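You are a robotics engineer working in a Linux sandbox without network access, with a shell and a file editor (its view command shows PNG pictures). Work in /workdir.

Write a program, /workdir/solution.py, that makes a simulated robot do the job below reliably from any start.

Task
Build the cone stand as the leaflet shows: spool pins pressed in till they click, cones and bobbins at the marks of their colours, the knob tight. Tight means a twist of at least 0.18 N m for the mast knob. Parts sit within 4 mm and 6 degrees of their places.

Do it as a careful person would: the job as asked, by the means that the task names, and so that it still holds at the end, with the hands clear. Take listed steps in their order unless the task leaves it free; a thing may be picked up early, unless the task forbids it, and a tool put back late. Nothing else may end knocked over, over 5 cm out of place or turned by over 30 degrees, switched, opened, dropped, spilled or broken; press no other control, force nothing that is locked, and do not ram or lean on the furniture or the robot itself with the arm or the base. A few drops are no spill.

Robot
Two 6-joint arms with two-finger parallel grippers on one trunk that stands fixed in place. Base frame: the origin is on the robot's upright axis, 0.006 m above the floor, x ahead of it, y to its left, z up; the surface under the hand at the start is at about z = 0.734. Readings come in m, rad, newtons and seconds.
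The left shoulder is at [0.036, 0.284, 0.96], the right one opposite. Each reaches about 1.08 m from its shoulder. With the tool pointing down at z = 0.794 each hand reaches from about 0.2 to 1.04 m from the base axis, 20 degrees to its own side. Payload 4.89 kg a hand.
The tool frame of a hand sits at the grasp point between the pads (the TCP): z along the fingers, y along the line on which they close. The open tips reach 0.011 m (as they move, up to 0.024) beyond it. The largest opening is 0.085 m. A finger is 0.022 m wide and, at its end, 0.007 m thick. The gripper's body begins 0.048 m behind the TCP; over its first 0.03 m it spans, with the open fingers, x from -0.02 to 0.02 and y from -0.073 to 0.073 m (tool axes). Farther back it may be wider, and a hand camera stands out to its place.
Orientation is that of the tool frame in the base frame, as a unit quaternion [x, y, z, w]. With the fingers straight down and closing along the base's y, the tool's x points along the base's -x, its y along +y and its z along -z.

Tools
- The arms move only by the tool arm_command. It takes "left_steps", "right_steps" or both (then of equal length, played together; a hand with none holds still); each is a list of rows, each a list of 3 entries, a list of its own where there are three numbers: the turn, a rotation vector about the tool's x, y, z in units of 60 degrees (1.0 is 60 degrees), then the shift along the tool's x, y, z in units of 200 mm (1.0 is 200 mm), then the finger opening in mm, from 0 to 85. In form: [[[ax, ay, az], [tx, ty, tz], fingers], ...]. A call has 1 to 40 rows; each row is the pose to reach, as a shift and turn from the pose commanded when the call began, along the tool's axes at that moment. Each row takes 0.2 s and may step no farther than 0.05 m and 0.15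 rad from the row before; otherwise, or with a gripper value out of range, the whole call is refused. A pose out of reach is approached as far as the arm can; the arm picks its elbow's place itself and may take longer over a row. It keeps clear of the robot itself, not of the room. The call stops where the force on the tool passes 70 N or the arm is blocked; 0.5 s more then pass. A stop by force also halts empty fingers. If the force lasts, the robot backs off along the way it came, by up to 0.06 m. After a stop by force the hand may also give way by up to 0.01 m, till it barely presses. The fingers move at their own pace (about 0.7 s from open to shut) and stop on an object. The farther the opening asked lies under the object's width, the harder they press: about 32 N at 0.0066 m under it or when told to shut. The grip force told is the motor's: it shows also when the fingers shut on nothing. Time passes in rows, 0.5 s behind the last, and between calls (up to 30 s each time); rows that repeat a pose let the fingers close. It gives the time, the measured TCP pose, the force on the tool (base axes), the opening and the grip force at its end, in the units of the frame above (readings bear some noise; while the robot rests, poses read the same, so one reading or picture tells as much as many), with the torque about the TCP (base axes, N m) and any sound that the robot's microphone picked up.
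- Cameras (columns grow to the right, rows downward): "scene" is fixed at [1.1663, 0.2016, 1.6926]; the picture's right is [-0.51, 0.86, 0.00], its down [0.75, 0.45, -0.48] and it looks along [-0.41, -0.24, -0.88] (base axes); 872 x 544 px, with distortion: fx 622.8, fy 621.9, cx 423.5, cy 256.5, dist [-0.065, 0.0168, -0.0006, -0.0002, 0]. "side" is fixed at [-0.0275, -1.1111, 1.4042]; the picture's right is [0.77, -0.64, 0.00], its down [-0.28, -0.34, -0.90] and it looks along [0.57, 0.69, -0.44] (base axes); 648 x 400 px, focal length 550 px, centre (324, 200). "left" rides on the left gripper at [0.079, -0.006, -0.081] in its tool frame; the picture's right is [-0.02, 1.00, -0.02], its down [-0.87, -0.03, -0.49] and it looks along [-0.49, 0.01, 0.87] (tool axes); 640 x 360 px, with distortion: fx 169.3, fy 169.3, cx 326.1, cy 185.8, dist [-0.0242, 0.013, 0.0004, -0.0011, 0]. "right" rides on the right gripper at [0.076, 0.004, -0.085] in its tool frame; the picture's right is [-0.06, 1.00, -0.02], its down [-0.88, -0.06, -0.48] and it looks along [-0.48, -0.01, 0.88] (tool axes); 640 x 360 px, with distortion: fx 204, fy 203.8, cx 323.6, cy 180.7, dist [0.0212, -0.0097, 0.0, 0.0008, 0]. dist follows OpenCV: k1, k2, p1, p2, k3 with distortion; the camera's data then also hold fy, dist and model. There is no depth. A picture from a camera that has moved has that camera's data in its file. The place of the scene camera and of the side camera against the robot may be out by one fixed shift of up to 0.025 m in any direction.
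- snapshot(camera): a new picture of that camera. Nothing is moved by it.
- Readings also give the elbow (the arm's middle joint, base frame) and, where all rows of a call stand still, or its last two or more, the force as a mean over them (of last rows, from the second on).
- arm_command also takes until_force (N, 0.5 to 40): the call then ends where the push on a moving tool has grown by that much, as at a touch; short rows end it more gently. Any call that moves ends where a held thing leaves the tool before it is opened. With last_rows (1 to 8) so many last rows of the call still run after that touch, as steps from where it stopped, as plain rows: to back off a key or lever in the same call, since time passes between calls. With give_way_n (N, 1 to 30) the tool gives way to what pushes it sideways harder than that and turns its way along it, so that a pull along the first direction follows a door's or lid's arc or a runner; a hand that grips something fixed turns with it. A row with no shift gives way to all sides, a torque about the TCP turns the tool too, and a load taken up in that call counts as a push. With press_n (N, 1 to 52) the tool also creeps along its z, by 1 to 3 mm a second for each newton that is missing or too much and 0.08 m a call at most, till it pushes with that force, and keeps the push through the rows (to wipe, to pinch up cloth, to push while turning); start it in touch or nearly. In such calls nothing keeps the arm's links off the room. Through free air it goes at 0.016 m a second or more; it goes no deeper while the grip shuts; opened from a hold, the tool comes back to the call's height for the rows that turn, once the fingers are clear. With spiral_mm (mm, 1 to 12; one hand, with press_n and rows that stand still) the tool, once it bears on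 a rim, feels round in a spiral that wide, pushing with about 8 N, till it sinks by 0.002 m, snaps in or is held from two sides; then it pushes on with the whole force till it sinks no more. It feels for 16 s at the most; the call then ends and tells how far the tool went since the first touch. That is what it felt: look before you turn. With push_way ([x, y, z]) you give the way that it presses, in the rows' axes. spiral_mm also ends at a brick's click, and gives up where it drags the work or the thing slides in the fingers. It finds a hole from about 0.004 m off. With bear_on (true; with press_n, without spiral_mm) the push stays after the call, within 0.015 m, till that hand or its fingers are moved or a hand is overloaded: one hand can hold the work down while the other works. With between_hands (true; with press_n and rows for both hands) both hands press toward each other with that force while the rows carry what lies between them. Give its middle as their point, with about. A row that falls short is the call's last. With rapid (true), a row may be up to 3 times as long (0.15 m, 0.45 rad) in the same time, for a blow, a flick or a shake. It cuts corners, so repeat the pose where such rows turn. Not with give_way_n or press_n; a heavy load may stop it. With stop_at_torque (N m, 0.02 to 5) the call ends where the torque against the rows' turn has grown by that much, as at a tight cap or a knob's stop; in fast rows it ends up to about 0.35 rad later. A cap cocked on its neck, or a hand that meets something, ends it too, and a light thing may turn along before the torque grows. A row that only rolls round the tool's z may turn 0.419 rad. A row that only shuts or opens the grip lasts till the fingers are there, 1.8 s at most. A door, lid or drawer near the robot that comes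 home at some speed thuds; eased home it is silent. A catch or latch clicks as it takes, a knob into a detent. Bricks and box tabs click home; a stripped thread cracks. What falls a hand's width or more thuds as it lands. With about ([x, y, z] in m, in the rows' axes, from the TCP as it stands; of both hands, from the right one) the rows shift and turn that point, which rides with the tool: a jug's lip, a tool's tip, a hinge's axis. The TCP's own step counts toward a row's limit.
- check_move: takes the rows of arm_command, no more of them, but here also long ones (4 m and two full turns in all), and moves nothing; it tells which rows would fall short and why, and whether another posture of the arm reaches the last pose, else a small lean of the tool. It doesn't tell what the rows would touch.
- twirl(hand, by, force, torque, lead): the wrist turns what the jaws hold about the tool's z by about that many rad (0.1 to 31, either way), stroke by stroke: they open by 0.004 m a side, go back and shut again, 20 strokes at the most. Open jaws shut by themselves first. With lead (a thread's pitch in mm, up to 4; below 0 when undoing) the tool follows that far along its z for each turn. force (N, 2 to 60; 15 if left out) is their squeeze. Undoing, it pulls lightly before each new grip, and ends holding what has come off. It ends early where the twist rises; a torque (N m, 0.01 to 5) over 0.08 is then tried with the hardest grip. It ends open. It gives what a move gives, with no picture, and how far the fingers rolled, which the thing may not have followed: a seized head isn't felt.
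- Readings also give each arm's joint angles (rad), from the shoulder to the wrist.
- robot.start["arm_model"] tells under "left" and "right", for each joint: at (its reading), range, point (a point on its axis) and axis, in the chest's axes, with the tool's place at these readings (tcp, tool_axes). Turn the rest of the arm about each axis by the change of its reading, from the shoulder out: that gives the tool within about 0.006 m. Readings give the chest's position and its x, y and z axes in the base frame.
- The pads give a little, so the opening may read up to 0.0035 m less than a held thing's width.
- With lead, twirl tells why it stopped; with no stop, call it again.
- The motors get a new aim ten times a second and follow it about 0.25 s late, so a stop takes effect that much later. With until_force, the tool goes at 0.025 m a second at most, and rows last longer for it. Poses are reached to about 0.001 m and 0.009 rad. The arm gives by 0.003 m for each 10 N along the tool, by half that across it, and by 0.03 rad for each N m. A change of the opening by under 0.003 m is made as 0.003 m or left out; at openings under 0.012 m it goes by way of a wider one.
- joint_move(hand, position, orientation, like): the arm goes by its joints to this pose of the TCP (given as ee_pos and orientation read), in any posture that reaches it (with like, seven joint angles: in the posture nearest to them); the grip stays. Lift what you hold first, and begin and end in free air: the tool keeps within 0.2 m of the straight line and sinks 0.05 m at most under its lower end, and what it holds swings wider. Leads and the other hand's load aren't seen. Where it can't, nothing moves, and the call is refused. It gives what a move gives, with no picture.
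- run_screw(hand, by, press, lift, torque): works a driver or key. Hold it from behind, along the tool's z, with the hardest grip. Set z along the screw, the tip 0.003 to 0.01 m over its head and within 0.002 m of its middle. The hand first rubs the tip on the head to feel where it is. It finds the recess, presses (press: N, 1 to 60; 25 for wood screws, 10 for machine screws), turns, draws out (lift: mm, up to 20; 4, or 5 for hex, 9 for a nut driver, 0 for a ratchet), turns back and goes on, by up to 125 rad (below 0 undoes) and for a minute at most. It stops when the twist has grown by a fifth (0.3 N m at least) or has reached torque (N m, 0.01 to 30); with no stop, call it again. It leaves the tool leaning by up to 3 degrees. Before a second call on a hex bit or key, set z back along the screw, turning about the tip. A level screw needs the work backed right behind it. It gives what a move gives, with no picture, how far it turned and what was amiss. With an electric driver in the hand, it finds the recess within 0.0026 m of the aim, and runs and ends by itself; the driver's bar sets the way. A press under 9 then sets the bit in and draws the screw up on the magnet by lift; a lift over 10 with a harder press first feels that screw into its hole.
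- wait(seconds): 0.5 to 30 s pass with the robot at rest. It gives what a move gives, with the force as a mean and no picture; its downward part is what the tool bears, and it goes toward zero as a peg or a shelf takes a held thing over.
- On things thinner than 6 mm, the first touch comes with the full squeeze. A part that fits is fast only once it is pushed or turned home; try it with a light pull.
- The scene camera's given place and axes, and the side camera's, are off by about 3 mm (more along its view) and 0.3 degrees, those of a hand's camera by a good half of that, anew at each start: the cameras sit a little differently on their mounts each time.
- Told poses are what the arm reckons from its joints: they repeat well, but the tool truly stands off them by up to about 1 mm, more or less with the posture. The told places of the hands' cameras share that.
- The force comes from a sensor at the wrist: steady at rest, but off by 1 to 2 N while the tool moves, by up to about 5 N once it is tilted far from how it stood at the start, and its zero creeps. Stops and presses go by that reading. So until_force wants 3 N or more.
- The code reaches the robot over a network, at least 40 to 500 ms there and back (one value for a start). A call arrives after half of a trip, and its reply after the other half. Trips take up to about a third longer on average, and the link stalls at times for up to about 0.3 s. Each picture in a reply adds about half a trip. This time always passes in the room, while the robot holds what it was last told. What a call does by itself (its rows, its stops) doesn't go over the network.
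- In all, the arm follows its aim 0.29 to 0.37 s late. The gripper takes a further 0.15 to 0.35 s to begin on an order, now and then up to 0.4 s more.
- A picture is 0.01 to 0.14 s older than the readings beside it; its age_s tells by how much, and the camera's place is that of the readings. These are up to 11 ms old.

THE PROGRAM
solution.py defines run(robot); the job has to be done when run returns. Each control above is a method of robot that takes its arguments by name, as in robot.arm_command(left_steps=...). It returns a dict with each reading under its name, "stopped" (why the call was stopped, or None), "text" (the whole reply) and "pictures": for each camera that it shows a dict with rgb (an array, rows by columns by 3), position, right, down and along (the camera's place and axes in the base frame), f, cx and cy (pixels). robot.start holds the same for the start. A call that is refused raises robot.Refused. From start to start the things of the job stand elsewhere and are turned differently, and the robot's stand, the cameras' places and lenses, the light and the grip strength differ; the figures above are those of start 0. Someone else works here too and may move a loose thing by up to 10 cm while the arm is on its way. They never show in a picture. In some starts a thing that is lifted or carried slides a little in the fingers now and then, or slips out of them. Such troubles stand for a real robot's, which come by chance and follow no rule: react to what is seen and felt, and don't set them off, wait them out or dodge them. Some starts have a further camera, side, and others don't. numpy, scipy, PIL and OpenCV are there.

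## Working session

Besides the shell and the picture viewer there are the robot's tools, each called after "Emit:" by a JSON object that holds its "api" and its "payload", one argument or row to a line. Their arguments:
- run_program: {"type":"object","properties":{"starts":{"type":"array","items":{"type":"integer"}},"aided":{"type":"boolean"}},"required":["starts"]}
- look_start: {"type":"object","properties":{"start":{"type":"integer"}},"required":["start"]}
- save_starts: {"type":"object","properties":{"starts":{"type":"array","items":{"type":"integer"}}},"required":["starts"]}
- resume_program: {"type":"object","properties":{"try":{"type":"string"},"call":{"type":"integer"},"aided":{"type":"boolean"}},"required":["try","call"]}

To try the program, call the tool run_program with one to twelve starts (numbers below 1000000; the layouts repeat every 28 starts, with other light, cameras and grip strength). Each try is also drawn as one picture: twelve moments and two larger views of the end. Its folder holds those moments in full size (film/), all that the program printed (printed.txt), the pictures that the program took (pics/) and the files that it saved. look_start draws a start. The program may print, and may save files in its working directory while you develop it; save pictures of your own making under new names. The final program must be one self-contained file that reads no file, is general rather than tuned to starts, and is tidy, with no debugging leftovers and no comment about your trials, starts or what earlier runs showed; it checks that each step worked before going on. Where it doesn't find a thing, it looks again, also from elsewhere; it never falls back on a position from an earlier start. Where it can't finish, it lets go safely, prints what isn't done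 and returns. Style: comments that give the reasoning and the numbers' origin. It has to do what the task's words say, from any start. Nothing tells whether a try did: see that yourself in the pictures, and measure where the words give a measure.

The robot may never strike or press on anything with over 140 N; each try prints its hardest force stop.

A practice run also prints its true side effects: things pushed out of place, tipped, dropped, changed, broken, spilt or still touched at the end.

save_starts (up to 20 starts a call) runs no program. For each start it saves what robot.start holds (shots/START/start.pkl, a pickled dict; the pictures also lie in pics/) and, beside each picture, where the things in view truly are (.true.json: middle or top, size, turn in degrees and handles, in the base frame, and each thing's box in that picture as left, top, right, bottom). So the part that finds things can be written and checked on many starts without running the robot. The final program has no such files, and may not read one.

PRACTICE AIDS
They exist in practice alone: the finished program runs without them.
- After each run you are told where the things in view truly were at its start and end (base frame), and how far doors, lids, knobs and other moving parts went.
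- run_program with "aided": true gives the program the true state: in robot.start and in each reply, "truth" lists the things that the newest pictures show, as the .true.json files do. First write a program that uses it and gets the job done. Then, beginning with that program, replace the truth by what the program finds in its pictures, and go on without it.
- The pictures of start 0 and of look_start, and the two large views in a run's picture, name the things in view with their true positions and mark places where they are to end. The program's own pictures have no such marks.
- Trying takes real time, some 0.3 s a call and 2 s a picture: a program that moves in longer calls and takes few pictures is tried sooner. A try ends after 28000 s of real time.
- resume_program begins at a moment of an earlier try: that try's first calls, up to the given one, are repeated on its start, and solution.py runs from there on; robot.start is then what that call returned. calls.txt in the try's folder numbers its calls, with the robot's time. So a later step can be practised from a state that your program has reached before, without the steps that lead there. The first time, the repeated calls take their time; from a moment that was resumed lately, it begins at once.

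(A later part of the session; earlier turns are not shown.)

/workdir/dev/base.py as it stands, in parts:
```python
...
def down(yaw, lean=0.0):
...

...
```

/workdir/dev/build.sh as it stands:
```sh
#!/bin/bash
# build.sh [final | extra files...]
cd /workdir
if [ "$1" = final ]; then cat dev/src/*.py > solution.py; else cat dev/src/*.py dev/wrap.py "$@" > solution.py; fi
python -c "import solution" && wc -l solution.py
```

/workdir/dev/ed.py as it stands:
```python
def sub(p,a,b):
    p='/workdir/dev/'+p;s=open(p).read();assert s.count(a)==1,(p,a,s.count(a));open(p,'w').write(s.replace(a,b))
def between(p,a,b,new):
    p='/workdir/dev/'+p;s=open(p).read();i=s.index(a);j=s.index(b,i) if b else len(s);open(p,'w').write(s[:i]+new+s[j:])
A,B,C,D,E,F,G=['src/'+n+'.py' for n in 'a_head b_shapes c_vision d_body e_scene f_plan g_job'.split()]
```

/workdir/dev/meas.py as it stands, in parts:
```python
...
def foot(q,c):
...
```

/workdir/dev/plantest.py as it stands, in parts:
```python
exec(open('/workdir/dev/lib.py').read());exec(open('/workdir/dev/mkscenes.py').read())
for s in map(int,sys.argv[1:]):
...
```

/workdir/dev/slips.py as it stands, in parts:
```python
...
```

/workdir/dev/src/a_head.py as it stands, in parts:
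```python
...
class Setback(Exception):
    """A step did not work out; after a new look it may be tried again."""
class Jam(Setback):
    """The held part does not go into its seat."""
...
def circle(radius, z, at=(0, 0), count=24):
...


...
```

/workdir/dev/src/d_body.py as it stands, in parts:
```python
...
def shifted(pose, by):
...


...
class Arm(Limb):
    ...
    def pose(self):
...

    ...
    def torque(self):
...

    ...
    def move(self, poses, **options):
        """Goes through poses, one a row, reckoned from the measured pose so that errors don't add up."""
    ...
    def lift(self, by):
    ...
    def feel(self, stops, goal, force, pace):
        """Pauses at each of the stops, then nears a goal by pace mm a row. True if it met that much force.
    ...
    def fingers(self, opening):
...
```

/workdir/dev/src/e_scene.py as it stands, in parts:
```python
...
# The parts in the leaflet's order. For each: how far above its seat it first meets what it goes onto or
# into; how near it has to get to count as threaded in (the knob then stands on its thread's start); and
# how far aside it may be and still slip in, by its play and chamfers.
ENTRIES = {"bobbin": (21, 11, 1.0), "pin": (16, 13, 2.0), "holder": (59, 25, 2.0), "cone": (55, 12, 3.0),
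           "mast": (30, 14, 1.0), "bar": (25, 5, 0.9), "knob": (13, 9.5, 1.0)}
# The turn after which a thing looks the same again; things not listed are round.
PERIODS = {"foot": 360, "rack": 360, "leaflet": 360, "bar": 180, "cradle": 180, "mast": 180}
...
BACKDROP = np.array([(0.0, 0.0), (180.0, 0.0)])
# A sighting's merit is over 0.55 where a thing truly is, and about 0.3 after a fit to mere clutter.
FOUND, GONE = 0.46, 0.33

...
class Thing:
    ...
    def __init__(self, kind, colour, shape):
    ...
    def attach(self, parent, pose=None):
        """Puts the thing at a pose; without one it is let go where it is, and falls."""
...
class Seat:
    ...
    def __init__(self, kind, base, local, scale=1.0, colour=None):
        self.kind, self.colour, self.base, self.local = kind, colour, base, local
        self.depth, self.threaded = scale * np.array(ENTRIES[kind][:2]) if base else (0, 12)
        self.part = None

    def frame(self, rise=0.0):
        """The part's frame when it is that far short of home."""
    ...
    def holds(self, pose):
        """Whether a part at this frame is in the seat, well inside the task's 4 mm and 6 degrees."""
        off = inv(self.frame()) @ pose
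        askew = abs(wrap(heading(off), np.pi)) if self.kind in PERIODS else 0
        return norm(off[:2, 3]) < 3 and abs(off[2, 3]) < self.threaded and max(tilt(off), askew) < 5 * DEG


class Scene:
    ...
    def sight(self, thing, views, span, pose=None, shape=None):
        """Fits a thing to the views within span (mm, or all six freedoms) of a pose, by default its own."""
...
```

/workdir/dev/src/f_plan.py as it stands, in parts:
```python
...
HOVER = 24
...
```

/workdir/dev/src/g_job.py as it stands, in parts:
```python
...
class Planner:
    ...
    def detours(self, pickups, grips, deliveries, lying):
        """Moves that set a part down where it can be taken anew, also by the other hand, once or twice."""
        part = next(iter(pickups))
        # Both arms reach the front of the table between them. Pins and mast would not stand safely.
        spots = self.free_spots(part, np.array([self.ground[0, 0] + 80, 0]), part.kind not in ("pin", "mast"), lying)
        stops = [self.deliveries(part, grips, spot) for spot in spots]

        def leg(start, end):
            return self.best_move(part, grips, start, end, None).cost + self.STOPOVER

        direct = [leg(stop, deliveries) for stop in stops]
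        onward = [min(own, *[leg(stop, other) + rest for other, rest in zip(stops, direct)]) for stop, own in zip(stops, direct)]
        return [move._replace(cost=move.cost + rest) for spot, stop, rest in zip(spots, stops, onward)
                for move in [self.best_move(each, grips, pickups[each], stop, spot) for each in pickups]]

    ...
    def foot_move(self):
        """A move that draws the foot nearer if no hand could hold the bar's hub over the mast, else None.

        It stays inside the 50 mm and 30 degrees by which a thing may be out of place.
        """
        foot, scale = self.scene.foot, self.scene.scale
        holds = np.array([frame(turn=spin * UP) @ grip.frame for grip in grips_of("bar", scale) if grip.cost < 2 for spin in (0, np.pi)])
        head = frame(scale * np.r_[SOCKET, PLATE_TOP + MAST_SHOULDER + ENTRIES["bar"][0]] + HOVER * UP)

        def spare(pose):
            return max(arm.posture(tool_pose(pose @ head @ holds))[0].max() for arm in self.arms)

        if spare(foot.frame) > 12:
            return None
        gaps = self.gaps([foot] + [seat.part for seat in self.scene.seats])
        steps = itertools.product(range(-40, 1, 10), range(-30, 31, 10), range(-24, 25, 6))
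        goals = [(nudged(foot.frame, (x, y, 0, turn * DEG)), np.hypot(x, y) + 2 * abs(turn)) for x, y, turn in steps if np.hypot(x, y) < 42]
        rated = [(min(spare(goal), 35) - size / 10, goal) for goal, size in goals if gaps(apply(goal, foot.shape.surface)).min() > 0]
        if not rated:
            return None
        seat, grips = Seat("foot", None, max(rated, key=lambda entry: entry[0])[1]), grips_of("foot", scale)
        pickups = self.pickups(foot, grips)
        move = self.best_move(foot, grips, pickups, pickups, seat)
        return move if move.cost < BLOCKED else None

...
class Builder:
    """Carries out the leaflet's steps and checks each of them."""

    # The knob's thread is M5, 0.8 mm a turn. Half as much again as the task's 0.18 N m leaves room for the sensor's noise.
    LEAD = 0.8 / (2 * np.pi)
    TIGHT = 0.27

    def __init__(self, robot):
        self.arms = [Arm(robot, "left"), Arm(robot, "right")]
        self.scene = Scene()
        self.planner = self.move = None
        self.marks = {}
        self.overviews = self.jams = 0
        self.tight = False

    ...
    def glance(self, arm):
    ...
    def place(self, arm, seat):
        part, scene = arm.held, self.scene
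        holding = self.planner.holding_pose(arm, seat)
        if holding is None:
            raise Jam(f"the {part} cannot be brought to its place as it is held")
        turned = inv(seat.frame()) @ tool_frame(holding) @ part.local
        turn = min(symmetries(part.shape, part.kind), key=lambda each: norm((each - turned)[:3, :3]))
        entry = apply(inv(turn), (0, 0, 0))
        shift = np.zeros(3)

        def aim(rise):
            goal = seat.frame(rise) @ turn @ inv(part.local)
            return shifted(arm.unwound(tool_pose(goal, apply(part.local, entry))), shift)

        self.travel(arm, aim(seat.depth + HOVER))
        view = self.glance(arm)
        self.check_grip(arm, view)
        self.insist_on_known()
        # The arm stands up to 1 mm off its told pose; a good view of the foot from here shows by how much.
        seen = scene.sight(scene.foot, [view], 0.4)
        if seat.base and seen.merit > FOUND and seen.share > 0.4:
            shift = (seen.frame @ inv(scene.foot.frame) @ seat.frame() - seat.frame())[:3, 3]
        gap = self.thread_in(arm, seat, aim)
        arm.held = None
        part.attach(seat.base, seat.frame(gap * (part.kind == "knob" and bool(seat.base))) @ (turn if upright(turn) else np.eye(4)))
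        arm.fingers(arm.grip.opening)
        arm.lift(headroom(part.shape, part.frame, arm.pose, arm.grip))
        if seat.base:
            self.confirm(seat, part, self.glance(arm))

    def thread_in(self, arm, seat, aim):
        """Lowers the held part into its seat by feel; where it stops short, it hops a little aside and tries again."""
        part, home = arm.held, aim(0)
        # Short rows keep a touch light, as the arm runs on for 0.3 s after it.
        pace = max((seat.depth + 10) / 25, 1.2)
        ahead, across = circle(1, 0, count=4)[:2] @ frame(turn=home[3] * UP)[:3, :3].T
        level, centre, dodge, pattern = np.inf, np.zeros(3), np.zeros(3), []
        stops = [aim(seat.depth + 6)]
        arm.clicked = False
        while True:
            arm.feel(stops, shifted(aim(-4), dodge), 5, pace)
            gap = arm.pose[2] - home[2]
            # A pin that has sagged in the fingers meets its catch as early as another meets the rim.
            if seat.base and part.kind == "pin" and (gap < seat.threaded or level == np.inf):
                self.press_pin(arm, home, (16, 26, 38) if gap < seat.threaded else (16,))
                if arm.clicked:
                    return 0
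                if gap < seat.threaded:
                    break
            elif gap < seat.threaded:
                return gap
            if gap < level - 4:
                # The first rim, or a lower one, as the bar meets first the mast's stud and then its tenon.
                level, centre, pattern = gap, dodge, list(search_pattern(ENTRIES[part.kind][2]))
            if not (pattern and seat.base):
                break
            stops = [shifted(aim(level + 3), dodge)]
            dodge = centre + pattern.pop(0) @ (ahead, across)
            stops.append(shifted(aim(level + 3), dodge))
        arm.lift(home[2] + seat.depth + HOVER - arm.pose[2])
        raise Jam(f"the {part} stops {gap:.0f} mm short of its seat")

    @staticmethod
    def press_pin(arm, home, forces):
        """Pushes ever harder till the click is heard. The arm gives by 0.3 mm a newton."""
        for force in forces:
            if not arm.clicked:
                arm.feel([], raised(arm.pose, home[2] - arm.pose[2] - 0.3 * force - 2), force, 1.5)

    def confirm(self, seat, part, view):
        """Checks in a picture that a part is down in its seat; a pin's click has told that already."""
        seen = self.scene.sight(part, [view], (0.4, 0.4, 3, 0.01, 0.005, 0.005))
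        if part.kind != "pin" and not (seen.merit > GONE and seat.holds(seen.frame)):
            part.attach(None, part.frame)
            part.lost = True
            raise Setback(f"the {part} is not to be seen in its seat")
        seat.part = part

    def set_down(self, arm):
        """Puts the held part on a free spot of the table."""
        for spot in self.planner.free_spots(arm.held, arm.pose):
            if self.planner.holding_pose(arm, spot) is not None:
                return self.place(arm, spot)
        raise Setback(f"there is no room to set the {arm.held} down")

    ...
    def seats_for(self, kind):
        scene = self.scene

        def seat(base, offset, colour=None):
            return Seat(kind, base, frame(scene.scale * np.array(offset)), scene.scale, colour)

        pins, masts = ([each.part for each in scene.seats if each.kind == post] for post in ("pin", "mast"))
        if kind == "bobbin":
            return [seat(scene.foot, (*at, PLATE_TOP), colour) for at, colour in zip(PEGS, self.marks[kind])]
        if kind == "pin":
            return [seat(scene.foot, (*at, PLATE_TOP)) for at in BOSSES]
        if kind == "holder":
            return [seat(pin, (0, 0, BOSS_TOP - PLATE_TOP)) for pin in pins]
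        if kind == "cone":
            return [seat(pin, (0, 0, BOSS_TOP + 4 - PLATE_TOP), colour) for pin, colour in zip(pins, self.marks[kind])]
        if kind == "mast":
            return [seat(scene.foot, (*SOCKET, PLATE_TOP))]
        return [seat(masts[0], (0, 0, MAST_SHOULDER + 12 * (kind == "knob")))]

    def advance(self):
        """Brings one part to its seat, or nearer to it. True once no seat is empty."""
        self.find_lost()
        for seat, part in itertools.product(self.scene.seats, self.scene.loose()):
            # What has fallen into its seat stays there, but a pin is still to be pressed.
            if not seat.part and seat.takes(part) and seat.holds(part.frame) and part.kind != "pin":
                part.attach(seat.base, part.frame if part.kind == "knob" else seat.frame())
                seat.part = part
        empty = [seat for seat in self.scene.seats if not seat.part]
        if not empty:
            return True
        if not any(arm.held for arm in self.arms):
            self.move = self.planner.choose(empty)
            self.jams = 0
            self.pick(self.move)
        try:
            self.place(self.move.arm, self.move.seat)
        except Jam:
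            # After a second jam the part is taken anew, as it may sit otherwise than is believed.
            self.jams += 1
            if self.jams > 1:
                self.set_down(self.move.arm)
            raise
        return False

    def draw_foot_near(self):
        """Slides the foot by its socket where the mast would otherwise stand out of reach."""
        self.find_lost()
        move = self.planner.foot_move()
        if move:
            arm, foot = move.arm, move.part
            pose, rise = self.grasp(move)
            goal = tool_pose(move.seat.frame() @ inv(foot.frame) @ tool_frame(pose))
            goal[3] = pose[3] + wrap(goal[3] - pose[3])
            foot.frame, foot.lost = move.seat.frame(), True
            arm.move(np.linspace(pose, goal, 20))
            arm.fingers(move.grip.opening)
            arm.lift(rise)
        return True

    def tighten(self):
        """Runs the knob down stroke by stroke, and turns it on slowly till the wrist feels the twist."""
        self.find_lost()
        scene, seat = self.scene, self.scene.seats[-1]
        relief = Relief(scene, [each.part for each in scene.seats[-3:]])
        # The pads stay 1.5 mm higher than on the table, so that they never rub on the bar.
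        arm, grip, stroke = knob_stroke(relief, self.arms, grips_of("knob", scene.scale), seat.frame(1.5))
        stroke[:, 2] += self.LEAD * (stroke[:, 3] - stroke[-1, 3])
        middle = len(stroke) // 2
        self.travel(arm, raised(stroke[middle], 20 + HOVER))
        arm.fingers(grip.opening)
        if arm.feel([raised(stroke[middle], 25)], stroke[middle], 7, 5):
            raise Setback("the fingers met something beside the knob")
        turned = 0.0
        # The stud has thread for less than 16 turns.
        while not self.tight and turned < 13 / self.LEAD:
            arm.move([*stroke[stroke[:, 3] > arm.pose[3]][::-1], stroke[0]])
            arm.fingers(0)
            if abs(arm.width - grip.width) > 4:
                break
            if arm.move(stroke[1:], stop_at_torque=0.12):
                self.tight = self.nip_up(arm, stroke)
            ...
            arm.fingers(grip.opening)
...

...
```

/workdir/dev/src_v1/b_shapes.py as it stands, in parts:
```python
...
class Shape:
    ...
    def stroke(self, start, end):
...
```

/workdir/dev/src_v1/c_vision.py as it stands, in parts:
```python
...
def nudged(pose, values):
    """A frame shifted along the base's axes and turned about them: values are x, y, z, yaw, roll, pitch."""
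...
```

View /workdir/v/m.png

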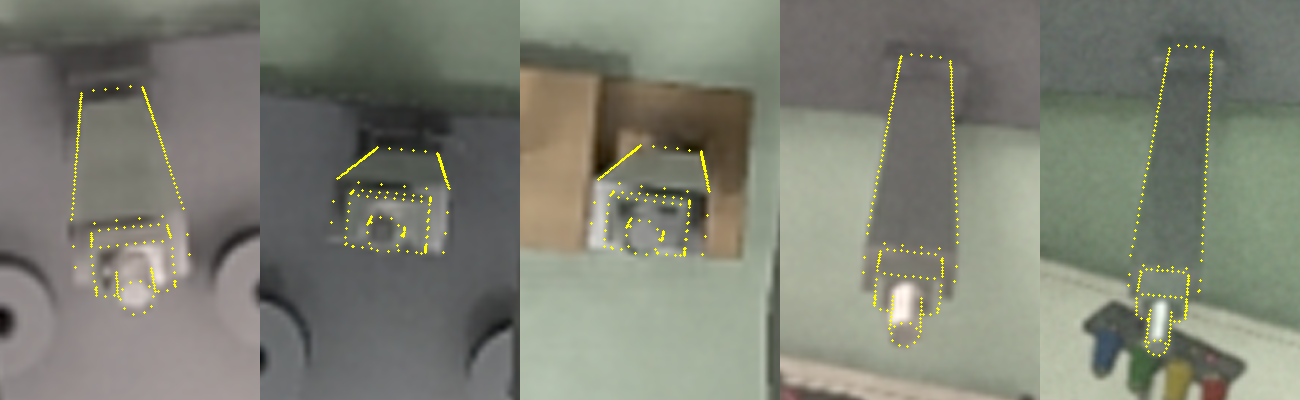

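```bash
cd /workdir && export OMP_NUM_THREADS=1 OPENBLAS_NUM_THREADS=1
python - <<'EOF'
exec(open('/workdir/dev/ed.py').read())
sub(E,"FOUND, GONE = 0.46, 0.33","FOUND, GONE = 0.46, 0.28")
sub(E,"# A sighting's merit is over 0.55 where a thing truly is, and about 0.3 after a fit to mere clutter.",
 "# A sighting's merit is mostly over 0.55 where a thing truly is. A search through clutter gets up to\n# about 0.35, and a look at the place that a thing has left stays under 0.2.")
sub(E,"""        self.part = None

    def frame""","""        # The knob stands 6 mm proud, on the start of its thread, till it is screwed down.
        self.proud = 6 * (kind == "knob" and base is not None)
        self.part = None

    def frame""")
sub(E,"abs(off[2, 3]) < self.threaded and","-3 < off[2, 3] < 3 + self.proud and")
sub(E,"threaded in (the knob then stands on its thread's start); and\n# how far aside","threaded in; and how far aside\n#")
between(G,"        steps = itertools.product(range(-40, 1, 10)","        rated = ","""        # The foot is too heavy to be twisted by its socket. It turns as a dragged plate does: by
        # the pull's lever times the way, over the square of its 100 mm radius of gyration.
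        lever = foot.frame[:3, :3] @ head[:3, 3]
        goals = [(nudged(foot.frame, (*way, np.cross(lever, way)[2] / 100 ** 2)), size)
                 for size in (20, 30, 42) for way in circle(size, 0)]
""")
sub(G,"""        gap = self.thread_in(arm, seat, aim)
        arm.held = None
        part.attach(seat.base, seat.frame(gap * (part.kind == "knob" and bool(seat.base))) @ (turn""","""        self.thread_in(arm, seat, aim)
        arm.held = None
        part.attach(seat.base, seat.frame(seat.proud) @ (turn""")
sub(G,"pace = max((seat.depth + 10) / 25, 1.2)","pace = max((seat.depth + 16) / 28, 1.2)")
sub(G,"""        while True:
            arm.feel(stops, shifted(aim(-4), dodge), 5, pace)
""","""        while arm.feel(stops, shifted(aim(-10), dodge), 5, pace):
""")
sub(G,"""                    return 0
""","""                    return
""")
sub(G,"""                return gap
""","""                return
""")
sub(G,"""        arm.lift(home[2] + seat.depth + HOVER - arm.pose[2])
        raise Jam(f"the {part} stops {gap:.0f} mm short of its seat")""","""        gap = arm.pose[2] - home[2]
        arm.lift(seat.depth + HOVER - gap)
        raise Jam(f"the {part} does not get home; it ends {gap:.0f} mm above its seat")""")
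between(G,"    def confirm(","    def set_down",'''    def confirm(self, seat, part, view):
        """Checks in a picture that a part is down in its seat.

        The bright pins and mast show too little from above; the click and the feel have told for them.
        """
        seen = self.scene.sight(part, [view], (0.4, 0.4, 3, 0.01, 0.005, 0.005))
        if part.kind not in POSTS and not (seen.merit > GONE and seat.holds(seen.frame)):
            part.attach(None, part.frame)
            part.lost = True
            raise Setback(f"the {part} is not to be seen in its seat")
        seat.part = part

''')
s=open('/workdir/dev/'+G).read().replace('not in ("pin", "mast")','not in POSTS').replace('for post in ("pin", "mast")','for post in POSTS');open('/workdir/dev/'+G,'w').write(s)
sub(E,"# The turn after which",'POSTS = ("pin", "mast")\n# The turn after which')
sub(G,'part.attach(seat.base, part.frame if part.kind == "knob" else seat.frame())','part.attach(seat.base, seat.frame(seat.proud))')
sub(G,"""        move = self.planner.foot_move()
        if move:""","""        move = None if self.foot_drawn else self.planner.foot_move()
        if move:""")
sub(G,"foot.frame, foot.lost = move.seat.frame(), True","foot.frame, foot.lost, self.foot_drawn = move.seat.frame(), True, True")
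between(G,"    # The knob's thread is M5","    def __init__(self, robot):","""    # The knob's thread is M5, 0.8 mm a turn.
    LEAD = 0.8 / (2 * np.pi)

""")
sub(G,"""        self.overviews = self.jams = 0
        self.tight = False""","""        self.overviews = self.jams = self.nips = 0
        self.foot_drawn = self.tight = False""")
between(G,"        turned = 0.0\n","    @staticmethod\n    def keep_at",'''        turned, idle, tight = 0.0, [], False
        # The knob has some 6 mm to go; 10 mm allow for strokes that slip.
        while not tight and turned < 10 / self.LEAD:
            arm.move([*stroke[stroke[:, 3] > arm.pose[3]][::-1], stroke[0]])
            idle.append(arm.torque[2])
            arm.fingers(0)
            if abs(arm.width - grip.width) > 4:
                break
            if arm.move(stroke[1:], stop_at_torque=0.12):
                tight = self.nip_up(arm, stroke, np.mean(idle[-4:]))
            turned += max(stroke[0, 3] - arm.pose[3], 1)
            arm.fingers(grip.opening)
        arm.fingers(grip.opening)
        arm.lift(20 + HOVER)
        knob, seat.part = seat.part, None
        seat.proud *= not tight
        knob.frame = seat.frame(seat.proud / 2)
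        self.confirm(seat, knob, self.glance(arm))
        self.tight = tight
        return tight

    def nip_up(self, arm, stroke, idle):
        """Turns on in small steps till two readings in a row show a tight knob; False if the stroke ends first.

        0.28 N m leave room over the task's 0.18 for the sensor's noise of 0.03. The pads slip over the
        knob's lobes from about 0.3 on, so the demand eases towards 0.21 in case the grip is a weak one.
        """
        twists = [0]
        for yaw in np.arange(arm.pose[3] - 0.04, stroke[-1, 3], -0.04):
            arm.move([np.array([np.interp(-yaw, -stroke[:, 3], column) for column in stroke.T])] * 2, stop_at_torque=1)
            twists.append(arm.torque[2] - idle)
            self.nips += 1
            if min(twists[-2:]) > max(0.28 - self.nips / 2000, 0.21):
                return True
        return False

''')
EOF
sed -n 5,16p dev/src/e_scene.py; dev/build.sh; (python dev/plantest.py 19 & python dev/plantest.py 3; wait)
```

```text
             *[("cone", colour) for colour in ("red", "yellow", "green", "blue")], ("bar", None),
             ("cradle", "wood"), *[("holder", None)] * 4, ("knob", "orange"), ("bobbin", "pink"),
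             ("bobbin", "purple"), ("carton", "teal")]
# The parts in the leaflet's order. For each: how far above its seat it first meets what it goes onto or
# into; how near it has to get to count as threaded in; and how far aside
# it may be and still slip in, by its play and chamfers.
ENTRIES = {"bobbin": (21, 11, 1.0), "pin": (16, 13, 2.0), "holder": (59, 25, 2.0), "cone": (55, 12, 3.0),
           "mast": (30, 14, 1.0), "bar": (25, 5, 0.9), "knob": (13, 9.5, 1.0)}
POSTS = ("pin", "mast")
# The turn after which a thing looks the same again; things not listed are round.
PERIODS = {"foot": 360, "rack": 360, "leaflet": 360, "bar": 180, "cradle": 180, "mast": 180}
# How things may stand, as (lift in mm, pitch and spin in degrees): the bar on its cradle, the mast on the rack's plate.
2012 solution.py
19  | FOOT r [-30. -30.   0.] turn -9 c1.9 l12 | l:cone c3.3 l-42 | r:bar c1.5 l-24 x6 | K r span 119 l18 16s
3  | r:holder c3.3 l42 | FOOT l [-30. -30.   0.] turn -9 c1.5 l12 | l:bar>T c4.1 l-18 x4 | r:bar c1.4 l-24 x6 | K r span 119 l24 20s
```

```bash
cd /workdir && python - <<'EOF'
exec(open('/workdir/dev/ed.py').read())
between(G,"        seat.proud *= not tight","    def nip_up",'''        knob.frame = seat.frame(0 if tight else seat.proud / 2)
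        self.tight = self.confirm(seat, knob, self.glance(arm)) < 3 and tight
        return self.tight

''')
sub(G,'''        seat.part = part

    def set_down''','''        seat.part = part
        return (seen.frame - seat.frame())[2, 3]

    def set_down''')
sub(G,"Checks in a picture that a part is down in its seat.","Checks in a picture that a part is in its seat, and gives its height above home.")
EOF
dev/build.sh
cat > dev/sm <<'EOF'
#!/bin/bash
# sm RUNNO -> summary of each try of a run
for d in /workdir/runs/$1_*; do b=$(basename $d); echo "== $b"; /workdir/dev/lg $b | grep -e SETBACK -e Traceback -e Error -e END -e TIGHT -e thud -e crack -e 'THREAD.*calls [3-9]' -e 'THREAD.*calls [0-9][0-9]' -e '-> None' | cut -c1-150; done
EOF
chmod +x dev/sm
```

```text
2011 solution.py
```

Emit:
{"api": "run_program", "payload": {
  "starts": [57,58,59,60,61,62,63,64],
  "aided": true
}}

```text
start 57: the program ran to its end; ended at 957 s after 393 calls; force stops 0; side effects: none; picture: runs/011_start57/film.png
truly, at the start (base frame, m): cone stand foot middle [0.874, -0.081, 0.758], turned -55.0 degrees; cone holder middle [0.697, -0.258, 0.754], turned -95.0 degrees; thread cone middle [0.943, 0.201, 0.785], turned -90.0 degrees; cone holder middle [0.702, -0.467, 0.754], turned -53.0 degrees; thread cone middle [0.674, 0.129, 0.785], turned -98.0 degrees; cone holder middle [0.659, -0.352, 0.754], turned 13.0 degrees; thread cone middle [0.834, 0.135, 0.785], turned -102.0 degrees; cone holder middle [0.778, -0.337, 0.754], turned -115.0 degrees; thread cone middle [0.838, 0.242, 0.785], turned 95.0 degrees; wound bobbin middle [0.662, -0.032, 0.743], turned 162.0 degrees; wound bobbin middle [0.727, -0.145, 0.743], turned -164.0 degrees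; guide mast middle [1.005, -0.484, 0.833], turned 113.0 degrees; thread guide bar middle [0.765, 0.392, 0.743], turned -164.0 degrees; spool pin middle [0.942, -0.335, 0.778], turned -167.0 degrees; spool pin middle [0.957, -0.371, 0.778], turned -52.0 degrees; spool pin middle [0.972, -0.407, 0.778], turned -166.0 degrees
truly, at the end (base frame, m): cone stand foot middle [0.874, -0.081, 0.758], turned -55.0 degrees; cone holder middle [0.893, -0.113, 0.783], turned -105.0 degrees; thread cone middle [0.807, 0.009, 0.818], turned -99.0 degrees; cone holder middle [0.937, -0.175, 0.783], turned -48.0 degrees; thread cone middle [0.85, -0.051, 0.818], turned -153.0 degrees; cone holder middle [0.807, 0.009, 0.783], turned 3.0 degrees; thread cone middle [0.893, -0.114, 0.818], turned -141.0 degrees; cone holder middle [0.85, -0.051, 0.783], turned -123.0 degrees; thread cone middle [0.936, -0.175, 0.818], turned 131.0 degrees; wound bobbin middle [0.787, -0.05, 0.756], turned 166.0 degrees; wound bobbin middle [0.874, -0.172, 0.756], turned -174.0 degrees; guide mast middle [0.916, -0.052, 0.842], turned 124.0 degrees; thread guide bar middle [0.916, -0.052, 0.915], turned -56.0 degrees; spool pin middle [0.937, -0.175, 0.787], turned -95.0 degrees; spool pin middle [0.894, -0.113, 0.786], turned 20.0 degrees; spool pin middle [0.85, -0.052, 0.786], turned -93.0 degrees
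The cone stand is built.

start 58: the program ran to its end; ended at 210 s after 77 calls; force stops 0; side effects: none; picture: runs/011_start58/film.png
truly, at the start (base frame, m): cone stand foot middle [0.829, 0.042, 0.756], turned -82.0 degrees; cone holder middle [0.774, -0.251, 0.752], turned 58.0 degrees; thread cone middle [0.67, 0.319, 0.782], turned -122.0 degrees; cone holder middle [0.807, -0.35, 0.752], turned -54.0 degrees; thread cone middle [0.92, 0.331, 0.782], turned -60.0 degrees; cone holder middle [0.973, 0.032, 0.752], turned 111.0 degrees; thread cone middle [0.865, 0.242, 0.782], turned 86.0 degrees; cone holder middle [0.677, -0.251, 0.752], turned -43.0 degrees; thread cone middle [0.759, 0.258, 0.782], turned 107.0 degrees; wound bobbin middle [0.702, 0.047, 0.741], turned 44.0 degrees; wound bobbin middle [0.658, 0.148, 0.741], turned 95.0 degrees; guide mast middle [0.917, -0.303, 0.828], turned 100.0 degrees; thread guide bar middle [0.762, 0.513, 0.743], turned -101.0 degrees; spool pin middle [0.89, -0.15, 0.775], turned -65.0 degrees; spool pin middle [0.897, -0.186, 0.775], turned 111.0 degrees; spool pin middle [0.903, -0.223, 0.775], turned -166.0 degrees
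truly, at the end (base frame, m): cone stand foot middle [0.829, 0.042, 0.756], turned -82.0 degrees; cone holder middle [0.774, -0.251, 0.752], turned 58.0 degrees; thread cone middle [0.67, 0.319, 0.782], turned -122.0 degrees; cone holder middle [0.807, -0.35, 0.752], turned -54.0 degrees; thread cone middle [0.92, 0.331, 0.782], turned -60.0 degrees; cone holder middle [0.983, 0.15, 0.752], turned 82.0 degrees; thread cone middle [0.865, 0.242, 0.782], turned 86.0 degrees; cone holder middle [0.677, -0.251, 0.752], turned -43.0 degrees; thread cone middle [0.759, 0.258, 0.782], turned 107.0 degrees; wound bobbin middle [0.702, 0.047, 0.741], turned 44.0 degrees; wound bobbin middle [0.788, -0.036, 0.754], turned 87.0 degrees; guide mast middle [0.917, -0.303, 0.828], turned 100.0 degrees; thread guide bar middle [0.762, 0.513, 0.743], turned -101.0 degrees; spool pin middle [0.89, -0.15, 0.775], turned -65.0 degrees; spool pin middle [0.897, -0.186, 0.775], turned 111.0 degrees; spool pin middle [0.903, -0.223, 0.775], turned -166.0 degrees
Setback: no hand can get at the next part or its place
Setback: no hand can get at the next part or its place
Setback: no hand can get at the next part or its place
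Setback: no hand can get at the next part or its place
Setback: no hand can get at the next part or its place
Setback: no hand can get at the next part or its place
Setback: no hand can get at the next part or its place
Setback: no hand can get at the next part or its place
Setback: no hand can get at the next part or its place
Setback: no hand can get at the next part or its place
Setback: no hand can get at the next part or its place
Setback: no hand can get at the next part or its place
Stopped: no hand can get at the next part or its place
Not done: mast not placed, pin not placed, pin not placed, pin not placed, pin not placed, red cone not placed, yellow cone not placed, green cone not placed, blue cone not placed, bar not placed, holder not placed, holder not placed, holder not placed, holder not placed, knob not placed, pink bobbin not placed, knob not tightened

start 59: the program ran to its end; ended at 1747 s after 862 calls; force stops 0; side effects: none; picture: runs/011_start59/film.png
truly, at the start (base frame, m): cone stand foot middle [0.867, 0.028, 0.771], turned -91.0 degrees; cone holder middle [0.74, 0.035, 0.766], turned 28.0 degrees; thread cone middle [0.642, 0.23, 0.799], turned -173.0 degrees; cone holder middle [1.077, -0.271, 0.766], turned 173.0 degrees; thread cone middle [0.847, 0.305, 0.799], turned -8.0 degrees; cone holder middle [0.716, -0.313, 0.766], turned 107.0 degrees; thread cone middle [0.917, 0.234, 0.799], turned -88.0 degrees; cone holder middle [0.652, -0.22, 0.766], turned -128.0 degrees; thread cone middle [0.728, 0.176, 0.799], turned -167.0 degrees; wound bobbin middle [0.686, 0.12, 0.754], turned -155.0 degrees; wound bobbin middle [0.63, -0.025, 0.754], turned 176.0 degrees; guide mast middle [0.908, -0.336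, 0.85], turned 129.0 degrees; thread guide bar middle [0.68, 0.452, 0.762], turned 40.0 degrees; spool pin middle [0.801, -0.204, 0.792], turned 65.0 degrees; spool pin middle [0.827, -0.236, 0.792], turned -31.0 degrees; spool pin middle [0.852, -0.268, 0.792], turned 103.0 degrees
truly, at the end (base frame, m): cone stand foot middle [0.869, -0.007, 0.771], turned -101.0 degrees; cone holder middle [0.89, 0.109, 0.797], turned -30.0 degrees; thread cone middle [0.891, 0.11, 0.834], turned -66.0 degrees; cone holder middle [0.843, -0.123, 0.797], turned 177.0 degrees; thread cone middle [0.875, 0.032, 0.834], turned 101.0 degrees; cone holder middle [0.859, -0.045, 0.797], turned 141.0 degrees; thread cone middle [0.858, -0.045, 0.834], turned -159.0 degrees; cone holder middle [0.875, 0.032, 0.797], turned -139.0 degrees; thread cone middle [0.843, -0.124, 0.834], turned -148.0 degrees; wound bobbin middle [0.829, 0.082, 0.769], turned -80.0 degrees; wound bobbin middle [0.799, -0.074, 0.769], turned 150.0 degrees; guide mast middle [0.922, -0.018, 0.859], turned 78.0 degrees; thread guide bar middle [0.922, -0.018, 0.936], turned 80.0 degrees; spool pin middle [0.858, -0.045, 0.801], turned 120.0 degrees; spool pin middle [0.889, 0.109, 0.801], turned 68.0 degrees; spool pin middle [0.874, 0.032, 0.801], turned 157.0 degrees
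Setback: the purple bobbin is not where it was
Setback: the pink bobbin is not where it was
Setback: the holder is not where it was
Setback: the holder is not where it was
Setback: the holder is not to be seen in its seat
The cone stand is built.

start 60: the program ran to its end; ended at 934 s after 317 calls; force stops 0; side effects: none; picture: runs/011_start60/film.png
truly, at the start (base frame, m): cone stand foot middle [0.81, -0.093, 0.761], turned -81.0 degrees; cone holder middle [0.741, -0.351, 0.757], turned 20.0 degrees; thread cone middle [0.728, 0.173, 0.789], turned -157.0 degrees; cone holder middle [0.759, -0.47, 0.757], turned 39.0 degrees; thread cone middle [0.965, 0.073, 0.789], turned -164.0 degrees; cone holder middle [0.635, -0.121, 0.757], turned -51.0 degrees; thread cone middle [0.86, 0.131, 0.789], turned -46.0 degrees; cone holder middle [0.624, -0.322, 0.757], turned -21.0 degrees; thread cone middle [0.694, 0.102, 0.789], turned -112.0 degrees; wound bobbin middle [0.673, 0.012, 0.745], turned -7.0 degrees; wound bobbin middle [0.641, -0.22, 0.745], turned -95.0 degrees; guide mast middle [0.9, -0.5, 0.839], turned 104.0 degrees; thread guide bar middle [0.78, 0.278, 0.757], turned -166.0 degrees; spool pin middle [0.838, -0.351, 0.782], turned -96.0 degrees; spool pin middle [0.848, -0.39, 0.782], turned -137.0 degrees; spool pin middle [0.858, -0.429, 0.782], turned 142.0 degrees
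truly, at the end (base frame, m): cone stand foot middle [0.81, -0.093, 0.761], turned -81.0 degrees; cone holder middle [0.79, 0.022, 0.787], turned 74.0 degrees; thread cone middle [0.79, 0.022, 0.824], turned 166.0 degrees; cone holder middle [0.813, -0.132, 0.787], turned 109.0 degrees; thread cone middle [0.801, -0.055, 0.824], turned -169.0 degrees; cone holder middle [0.825, -0.209, 0.787], turned -102.0 degrees; thread cone middle [0.812, -0.132, 0.824], turned 8.0 degrees; cone holder middle [0.801, -0.055, 0.787], turned 34.0 degrees; thread cone middle [0.825, -0.209, 0.824], turned 167.0 degrees; wound bobbin middle [0.745, -0.024, 0.759], turned -13.0 degrees; wound bobbin middle [0.769, -0.179, 0.759], turned -86.0 degrees; guide mast middle [0.863, -0.085, 0.848], turned 99.0 degrees; thread guide bar middle [0.863, -0.085, 0.925], turned -82.0 degrees; spool pin middle [0.825, -0.209, 0.791], turned 168.0 degrees; spool pin middle [0.814, -0.132, 0.791], turned -53.0 degrees; spool pin middle [0.802, -0.055, 0.791], turned -119.0 degrees
The cone stand is built.

start 61: the program ran to its end; ended at 373 s after 158 calls; force stops 0; side effects: none; picture: runs/011_start61/film.png
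truly, at the start (base frame, m): cone stand foot middle [0.831, -0.01, 0.764], turned -108.0 degrees; cone holder middle [0.683, -0.166, 0.759], turned -79.0 degrees; thread cone middle [0.77, 0.2, 0.791], turned 150.0 degrees; cone holder middle [0.991, -0.264, 0.759], turned -22.0 degrees; thread cone middle [0.898, 0.273, 0.791], turned -81.0 degrees; cone holder middle [0.979, -0.095, 0.759], turned -114.0 degrees; thread cone middle [0.672, 0.259, 0.791], turned -79.0 degrees; cone holder middle [0.712, -0.304, 0.759], turned 128.0 degrees; thread cone middle [0.827, 0.281, 0.791], turned -72.0 degrees; wound bobbin middle [0.703, 0.002, 0.748], turned 53.0 degrees; wound bobbin middle [0.701, 0.046, 0.748], turned 16.0 degrees; guide mast middle [0.794, -0.376, 0.839], turned 38.0 degrees; thread guide bar middle [0.905, 0.436, 0.75], turned -16.0 degrees; spool pin middle [0.92, -0.277, 0.783], turned 153.0 degrees; spool pin middle [0.89, -0.301, 0.783], turned -121.0 degrees; spool pin middle [0.86, -0.324, 0.783], turned -128.0 degrees
truly, at the end (base frame, m): cone stand foot middle [0.831, -0.01, 0.764], turned -108.0 degrees; cone holder middle [0.683, -0.166, 0.759], turned -79.0 degrees; thread cone middle [0.77, 0.2, 0.791], turned 150.0 degrees; cone holder middle [0.991, -0.264, 0.759], turned -22.0 degrees; thread cone middle [0.898, 0.273, 0.791], turned -81.0 degrees; cone holder middle [0.979, -0.095, 0.759], turned -114.0 degrees; thread cone middle [0.672, 0.259, 0.791], turned -79.0 degrees; cone holder middle [0.712, -0.304, 0.759], turned 128.0 degrees; thread cone middle [0.827, 0.281, 0.791], turned -72.0 degrees; wound bobbin middle [0.703, 0.002, 0.748], turned 53.0 degrees; wound bobbin middle [0.701, 0.046, 0.748], turned 16.0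 degrees; guide mast middle [0.794, -0.376, 0.839], turned 38.0 degrees; thread guide bar middle [0.905, 0.436, 0.75], turned -16.0 degrees; spool pin middle [0.92, -0.277, 0.783], turned 153.0 degrees; spool pin middle [0.89, -0.301, 0.783], turned -121.0 degrees; spool pin middle [0.86, -0.324, 0.783], turned -128.0 degrees
Setback: the pink bobbin is not to be seen
Setback: the pink bobbin is not to be seen
Setback: the pink bobbin is not to be seen
Stopped: the pink bobbin is not to be seen
Not done: mast not placed, pin not placed, pin not placed, pin not placed, pin not placed, red cone not placed, yellow cone not placed, green cone not placed, blue cone not placed, bar not placed, holder not placed, holder not placed, holder not placed, holder not placed, knob not placed, pink bobbin not placed, purple bobbin not placed, knob not tightened

start 62: the program ran to its end; ended at 913 s after 339 calls; force stops 0; side effects: none; picture: runs/011_start62/film.png
truly, at the start (base frame, m): cone stand foot middle [0.82, -0.218, 0.764], turned -102.0 degrees; cone holder middle [0.666, -0.197, 0.759], turned 15.0 degrees; thread cone middle [0.874, 0.067, 0.793], turned -147.0 degrees; cone holder middle [0.768, -0.604, 0.759], turned 85.0 degrees; thread cone middle [0.672, -0.027, 0.793], turned 157.0 degrees; cone holder middle [0.866, -0.45, 0.759], turned -120.0 degrees; thread cone middle [0.668, 0.065, 0.793], turned 69.0 degrees; cone holder middle [1.03, -0.552, 0.759], turned -155.0 degrees; thread cone middle [0.764, 0.101, 0.793], turned -75.0 degrees; wound bobbin middle [0.609, -0.015, 0.747], turned 82.0 degrees; wound bobbin middle [0.599, -0.065, 0.747], turned -2.0 degrees; guide mast middle [0.947, -0.562, 0.844], turned 80.0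 degrees; thread guide bar middle [0.88, 0.298, 0.747], turned 161.0 degrees; spool pin middle [0.976, -0.391, 0.785], turned -179.0 degrees; spool pin middle [0.969, -0.432, 0.785], turned 130.0 degrees; spool pin middle [0.962, -0.473, 0.785], turned 92.0 degrees
truly, at the end (base frame, m): cone stand foot middle [0.82, -0.218, 0.764], turned -102.0 degrees; cone holder middle [0.826, -0.178, 0.79], turned 33.0 degrees; thread cone middle [0.843, -0.099, 0.828], turned -99.0 degrees; cone holder middle [0.808, -0.256, 0.79], turned 150.0 degrees; thread cone middle [0.825, -0.178, 0.828], turned 176.0 degrees; cone holder middle [0.791, -0.335, 0.79], turned -70.0 degrees; thread cone middle [0.807, -0.256, 0.828], turned 82.0 degrees; cone holder middle [0.843, -0.1, 0.79], turned -168.0 degrees; thread cone middle [0.791, -0.335, 0.828], turned -102.0 degrees; wound bobbin middle [0.782, -0.127, 0.761], turned 85.0 degrees; wound bobbin middle [0.748, -0.284, 0.761], turned -32.0 degrees; guide mast middle [0.874, -0.23, 0.853], turned 77.0 degrees; thread guide bar middle [0.874, -0.23, 0.932], turned -104.0 degrees; spool pin middle [0.826, -0.178, 0.794], turned 178.0 degrees; spool pin middle [0.792, -0.336, 0.794], turned 137.0 degrees; spool pin middle [0.843, -0.099, 0.794], turned 135.0 degrees
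The cone stand is built.

start 63: the program ran to its end; ended at 1064 s after 411 calls; force stops 0; side effects: none; picture: runs/011_start63/film.png
truly, at the start (base frame, m): cone stand foot middle [0.811, 0.034, 0.752], turned -91.0 degrees; cone holder middle [0.679, 0.222, 0.748], turned -35.0 degrees; thread cone middle [0.624, 0.333, 0.778], turned 21.0 degrees; cone holder middle [0.707, -0.151, 0.748], turned 129.0 degrees; thread cone middle [0.704, 0.314, 0.778], turned -1.0 degrees; cone holder middle [0.783, -0.203, 0.748], turned -48.0 degrees; thread cone middle [0.812, 0.342, 0.778], turned -51.0 degrees; cone holder middle [0.714, -0.281, 0.748], turned 95.0 degrees; thread cone middle [0.906, 0.305, 0.778], turned -87.0 degrees; wound bobbin middle [0.58, 0.212, 0.737], turned -146.0 degrees; wound bobbin middle [0.652, 0.075, 0.737], turned 26.0 degrees; guide mast middle [0.996, -0.341, 0.824], turned 132.0 degrees; thread guide bar middle [0.81, 0.454, 0.745], turned 175.0 degrees; spool pin middle [0.892, -0.226, 0.771], turned -11.0 degrees; spool pin middle [0.917, -0.253, 0.771], turned 139.0 degrees; spool pin middle [0.942, -0.281, 0.771], turned -8.0 degrees
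truly, at the end (base frame, m): cone stand foot middle [0.811, 0.034, 0.752], turned -91.0 degrees; cone holder middle [0.809, 0.07, 0.776], turned -111.0 degrees; thread cone middle [0.811, 0.142, 0.81], turned 5.0 degrees; cone holder middle [0.811, 0.142, 0.776], turned 113.0 degrees; thread cone middle [0.809, 0.07, 0.81], turned -62.0 degrees; cone holder middle [0.808, -0.003, 0.776], turned -4.0 degrees; thread cone middle [0.807, -0.003, 0.81], turned -112.0 degrees; cone holder middle [0.805, -0.075, 0.776], turned 139.0 degrees; thread cone middle [0.805, -0.075, 0.81], turned -163.0 degrees; wound bobbin middle [0.762, 0.108, 0.75], turned -163.0 degrees; wound bobbin middle [0.759, -0.038, 0.75], turned 10.0 degrees; guide mast middle [0.861, 0.032, 0.833], turned 87.0 degrees; thread guide bar middle [0.861, 0.032, 0.904], turned -94.0 degrees; spool pin middle [0.812, 0.143, 0.779], turned 67.0 degrees; spool pin middle [0.808, -0.003, 0.779], turned -39.0 degrees; spool pin middle [0.806, -0.075, 0.779], turned 54.0 degrees
Setback: the holder is not where it was
Setback: the holder is not where it was
Setback: the fingers shut to 0 mm on the holder, not to 31
Setback: the cradle is not where it was
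Setback: the cradle is not where it was
The cone stand is built.

start 64: the program ran to its end; ended at 889 s after 334 calls; force stops 0; side effects: none; picture: runs/011_start64/film.png
truly, at the start (base frame, m): cone stand foot middle [0.876, -0.181, 0.756], turned -100.0 degrees; cone holder middle [0.666, -0.275, 0.751], turned 128.0 degrees; thread cone middle [0.704, 0.147, 0.784], turned 60.0 degrees; cone holder middle [0.706, -0.432, 0.751], turned -80.0 degrees; thread cone middle [0.96, 0.049, 0.784], turned -103.0 degrees; cone holder middle [1.018, -0.161, 0.751], turned 173.0 degrees; thread cone middle [0.823, 0.148, 0.784], turned 70.0 degrees; cone holder middle [0.952, -0.398, 0.751], turned -72.0 degrees; thread cone middle [0.835, 0.031, 0.784], turned -96.0 degrees; wound bobbin middle [0.68, -0.011, 0.74], turned -72.0 degrees; wound bobbin middle [0.783, -0.116, 0.74], turned -30.0 degrees; guide mast middle [0.806, -0.591, 0.834], turned 83.0 degrees; thread guide bar middle [0.767, -0.02, 0.74], turned 85.0 degrees; spool pin middle [0.825, -0.424, 0.777], turned -165.0 degrees; spool pin middle [0.82, -0.464, 0.777], turned 5.0 degrees; spool pin middle [0.816, -0.504, 0.777], turned -76.0 degrees
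truly, at the end (base frame, m): cone stand foot middle [0.876, -0.181, 0.756], turned -100.0 degrees; cone holder middle [0.895, -0.065, 0.782], turned 163.0 degrees; thread cone middle [0.895, -0.065, 0.818], turned 51.0 degrees; cone holder middle [0.852, -0.296, 0.782], turned -30.0 degrees; thread cone middle [0.881, -0.142, 0.818], turned -39.0 degrees; cone holder middle [0.881, -0.141, 0.782], turned -107.0 degrees; thread cone middle [0.868, -0.219, 0.818], turned 135.0 degrees; cone holder middle [0.867, -0.219, 0.782], turned -38.0 degrees; thread cone middle [0.853, -0.295, 0.818], turned -61.0 degrees; wound bobbin middle [0.837, -0.094, 0.754], turned -62.0 degrees; wound bobbin middle [0.808, -0.247, 0.754], turned -26.0 degrees; guide mast middle [0.929, -0.19, 0.843], turned 79.0 degrees; thread guide bar middle [0.929, -0.19, 0.92], turned -100.0 degrees; spool pin middle [0.895, -0.065, 0.786], turned -49.0 degrees; spool pin middle [0.853, -0.295, 0.786], turned -74.0 degrees; spool pin middle [0.881, -0.142, 0.786], turned 25.0 degrees
Setback: the pink bobbin is not where it was
The cone stand is built.
```

```bash
cd /workdir && dev/sm 011 | uniq -f2 | cut -c1-140; python dev/slips.py '011*' | tail -30
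```

```text
== 011_start57
[89 224s]   THREAD pin calls 3 gap -0.6
[390 948s] TIGHT True
[393 957s] END cpu 102 real 2308 rss 382
== 011_start58
[63 149s] MOVE left holder cost 1.0 yaw 150 lean -24 grip [ 5.  0. 34.] -> None [983. 150. 736.] cpu 76
[75 178s] SETBACK no hand can get at the next part or its place
[77 210s] END cpu 102 real 433 rss 380
== 011_start59
[56 148s] SETBACK the purple bobbin is not where it was
[65 170s] SETBACK the pink bobbin is not where it was
[89 231s] SETBACK the holder is not where it was
[217 571s] SETBACK the holder is not to be seen in its seat
[224 587s] MOVE left foot cost 1.5 yaw -1 lean 12 grip [-0. 51. 46.] -> None [866. -13. 748.] cpu 99
[512 1181s] TIGHT False
[860 1738s] TIGHT True
[862 1746s] END cpu 126 real 6088 rss 395
== 011_start60
[315 926s] TIGHT True
[317 934s] END cpu 108 real 1886 rss 385
== 011_start61
[52 111s] SETBACK the pink bobbin is not to be seen
[158 373s] END cpu 259 real 709 rss 502
== 011_start62
[232 600s]   THREAD mast calls 3 gap -5.1
[235 603s] MOVE left bar cost 2.1 yaw -19 lean 0 grip [ 0.  0. 26.] -> None [698.  20. 740.] cpu 103
[337 907s] TIGHT True
[339 913s] END cpu 108 real 1933 rss 388
== 011_start63
[53 125s] SETBACK the holder is not where it was
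[101 242s]   THREAD pin calls 3 gap -6.9
[150 361s] SETBACK the fingers shut to 0 mm on the holder, not to 31
[271 669s] SETBACK the cradle is not where it was
[299 738s]   THREAD bar calls 5 gap 0.8
[410 1059s] TIGHT True
[411 1064s] END cpu 113 real 2331 rss 380
== 011_start64
[54 135s] SETBACK the pink bobbin is not where it was
[332 881s] TIGHT True
[334 889s] END cpu 101 real 1920 rss 386
011_start59 634 thread guide bar [-1.6 -0.2  0.6] tilt 0 w 28.1->27.1 lean 30 rows 2 25.7
011_start59 677 thread guide bar [-1.7  0.   0.9] tilt 0 w 27.1->27.1 lean 30 rows 2 25.7
011_start59 703 thread guide bar [-1.5 -0.7  0.1] tilt 0 w 27.1->27.1 lean 30 rows 2 26.0
011_start59 735 thread guide bar [-1.   0.7  1.1] tilt 0 w 27.1->27.1 lean 30 rows 2 25.3
011_start59 753 thread guide bar [-1.3 -0.8  0.6] tilt 1 w 27.1->27.1 lean 30 rows 2 25.8
011_start59 770 thread guide bar [-1.1  1.1  0.7] tilt 0 w 27.1->27.1 lean 30 rows 2 25.7
011_start59 777 thread guide bar [ 4.1 -0.3  9.9] tilt 0 w 27.6->28.3 lean 30 rows 2 25.8
011_start59 791 thread guide bar [-1.4  0.9 -0.2] tilt 0 w 28.3->28.3 lean 30 rows 2 26.1
011_start59 811 thread guide bar [-1.9  1.5  0.9] tilt 0 w 28.3->28.3 lean 30 rows 16 25.6
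011_start59 815 thread guide bar [-2.5  0.1  0.8] tilt 1 w 28.3->28.3 lean 30 rows 16 26.0
011_start59 822 thread guide bar [-1.7 -0.8  0.4] tilt 1 w 28.3->28.3 lean 30 rows 2 25.7
011_start59 838 thread guide bar [-1.2  1.3  0.4] tilt 0 w 28.3->28.3 lean 30 rows 2 25.9
011_start59 857 thread guide bar [-2.1 -0.4  0.2] tilt 0 w 28.3->28.3 lean 30 rows 2 25.7
011_start60 80 spool pin [-0.3  1.6 -0. ] tilt 1 w 8.1->8.1 lean -6 rows 22 31.1
011_start60 116 guide mast [22.1 -0.2 49.6] tilt 0 w 8.1->8.1 lean 24 rows 4 31.0
011_start60 228 guide mast [ 1.2  0.9 -0.6] tilt 0 w 18.0->18.0 lean 7 rows 21 30.9
011_start60 284 thread guide bar [ 0.4  1.3 -1. ] tilt 0 w 27.3->26.7 lean -0 rows 22 31.1
011_start60 291 thread guide bar [-0.2  2.  -0.4] tilt 1 w 27.9->27.9 lean 0 rows 22 30.3
011_start60 293 thread guide bar [ 0.2 -1.8 -0.2] tilt 0 w 27.9->27.9 lean 0 rows 5 30.7
011_start60 309 thread guide bar [-1.7  0.7 -0.5] tilt 0 w 27.9->26.7 lean 0 rows 2 30.8
011_start62 73 wound bobbin [ 0.6 -0.2 -2.9] tilt 1 w 21.1->20.8 lean 6 rows 18 39.0
011_start62 83 spool pin [ 0.6 -0.2 12.6] tilt 1 w 8.3->7.9 lean 6 rows 4 38.5
011_start62 190 thread cone [0.1 0.  2.8] tilt 0 w 48.5->47.2 lean 0 rows 18 33.9
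011_start63 101 spool pin [-1.  -0.4 -6.5] tilt 0 w 7.6->7.6 lean 13 rows 9 23.6
011_start63 325 thread guide bar [-1.4  1.6 -0.4] tilt 0 w 25.2->25.2 lean 6 rows 22 23.6
011_start63 340 thread guide bar [-0.9  1.5 -0.4] tilt 1 w 25.2->25.2 lean 6 rows 22 24.3
011_start63 355 thread guide bar [-1.4  0.9 -0.4] tilt 0 w 25.9->25.9 lean 6 rows 22 23.9
011_start63 360 thread guide bar [-1.4  1.9  0.3] tilt 1 w 25.2->24.8 lean 6 rows 22 24.0
011_start63 380 thread guide bar [-1.4  1.8 -0.2] tilt 0 w 24.8->24.8 lean 6 rows 22 23.9
011_start63 390 thread guide bar [-1.4  1.2 -0.2] tilt 0 w 25.9->25.9 lean 6 rows 22 24.1
```

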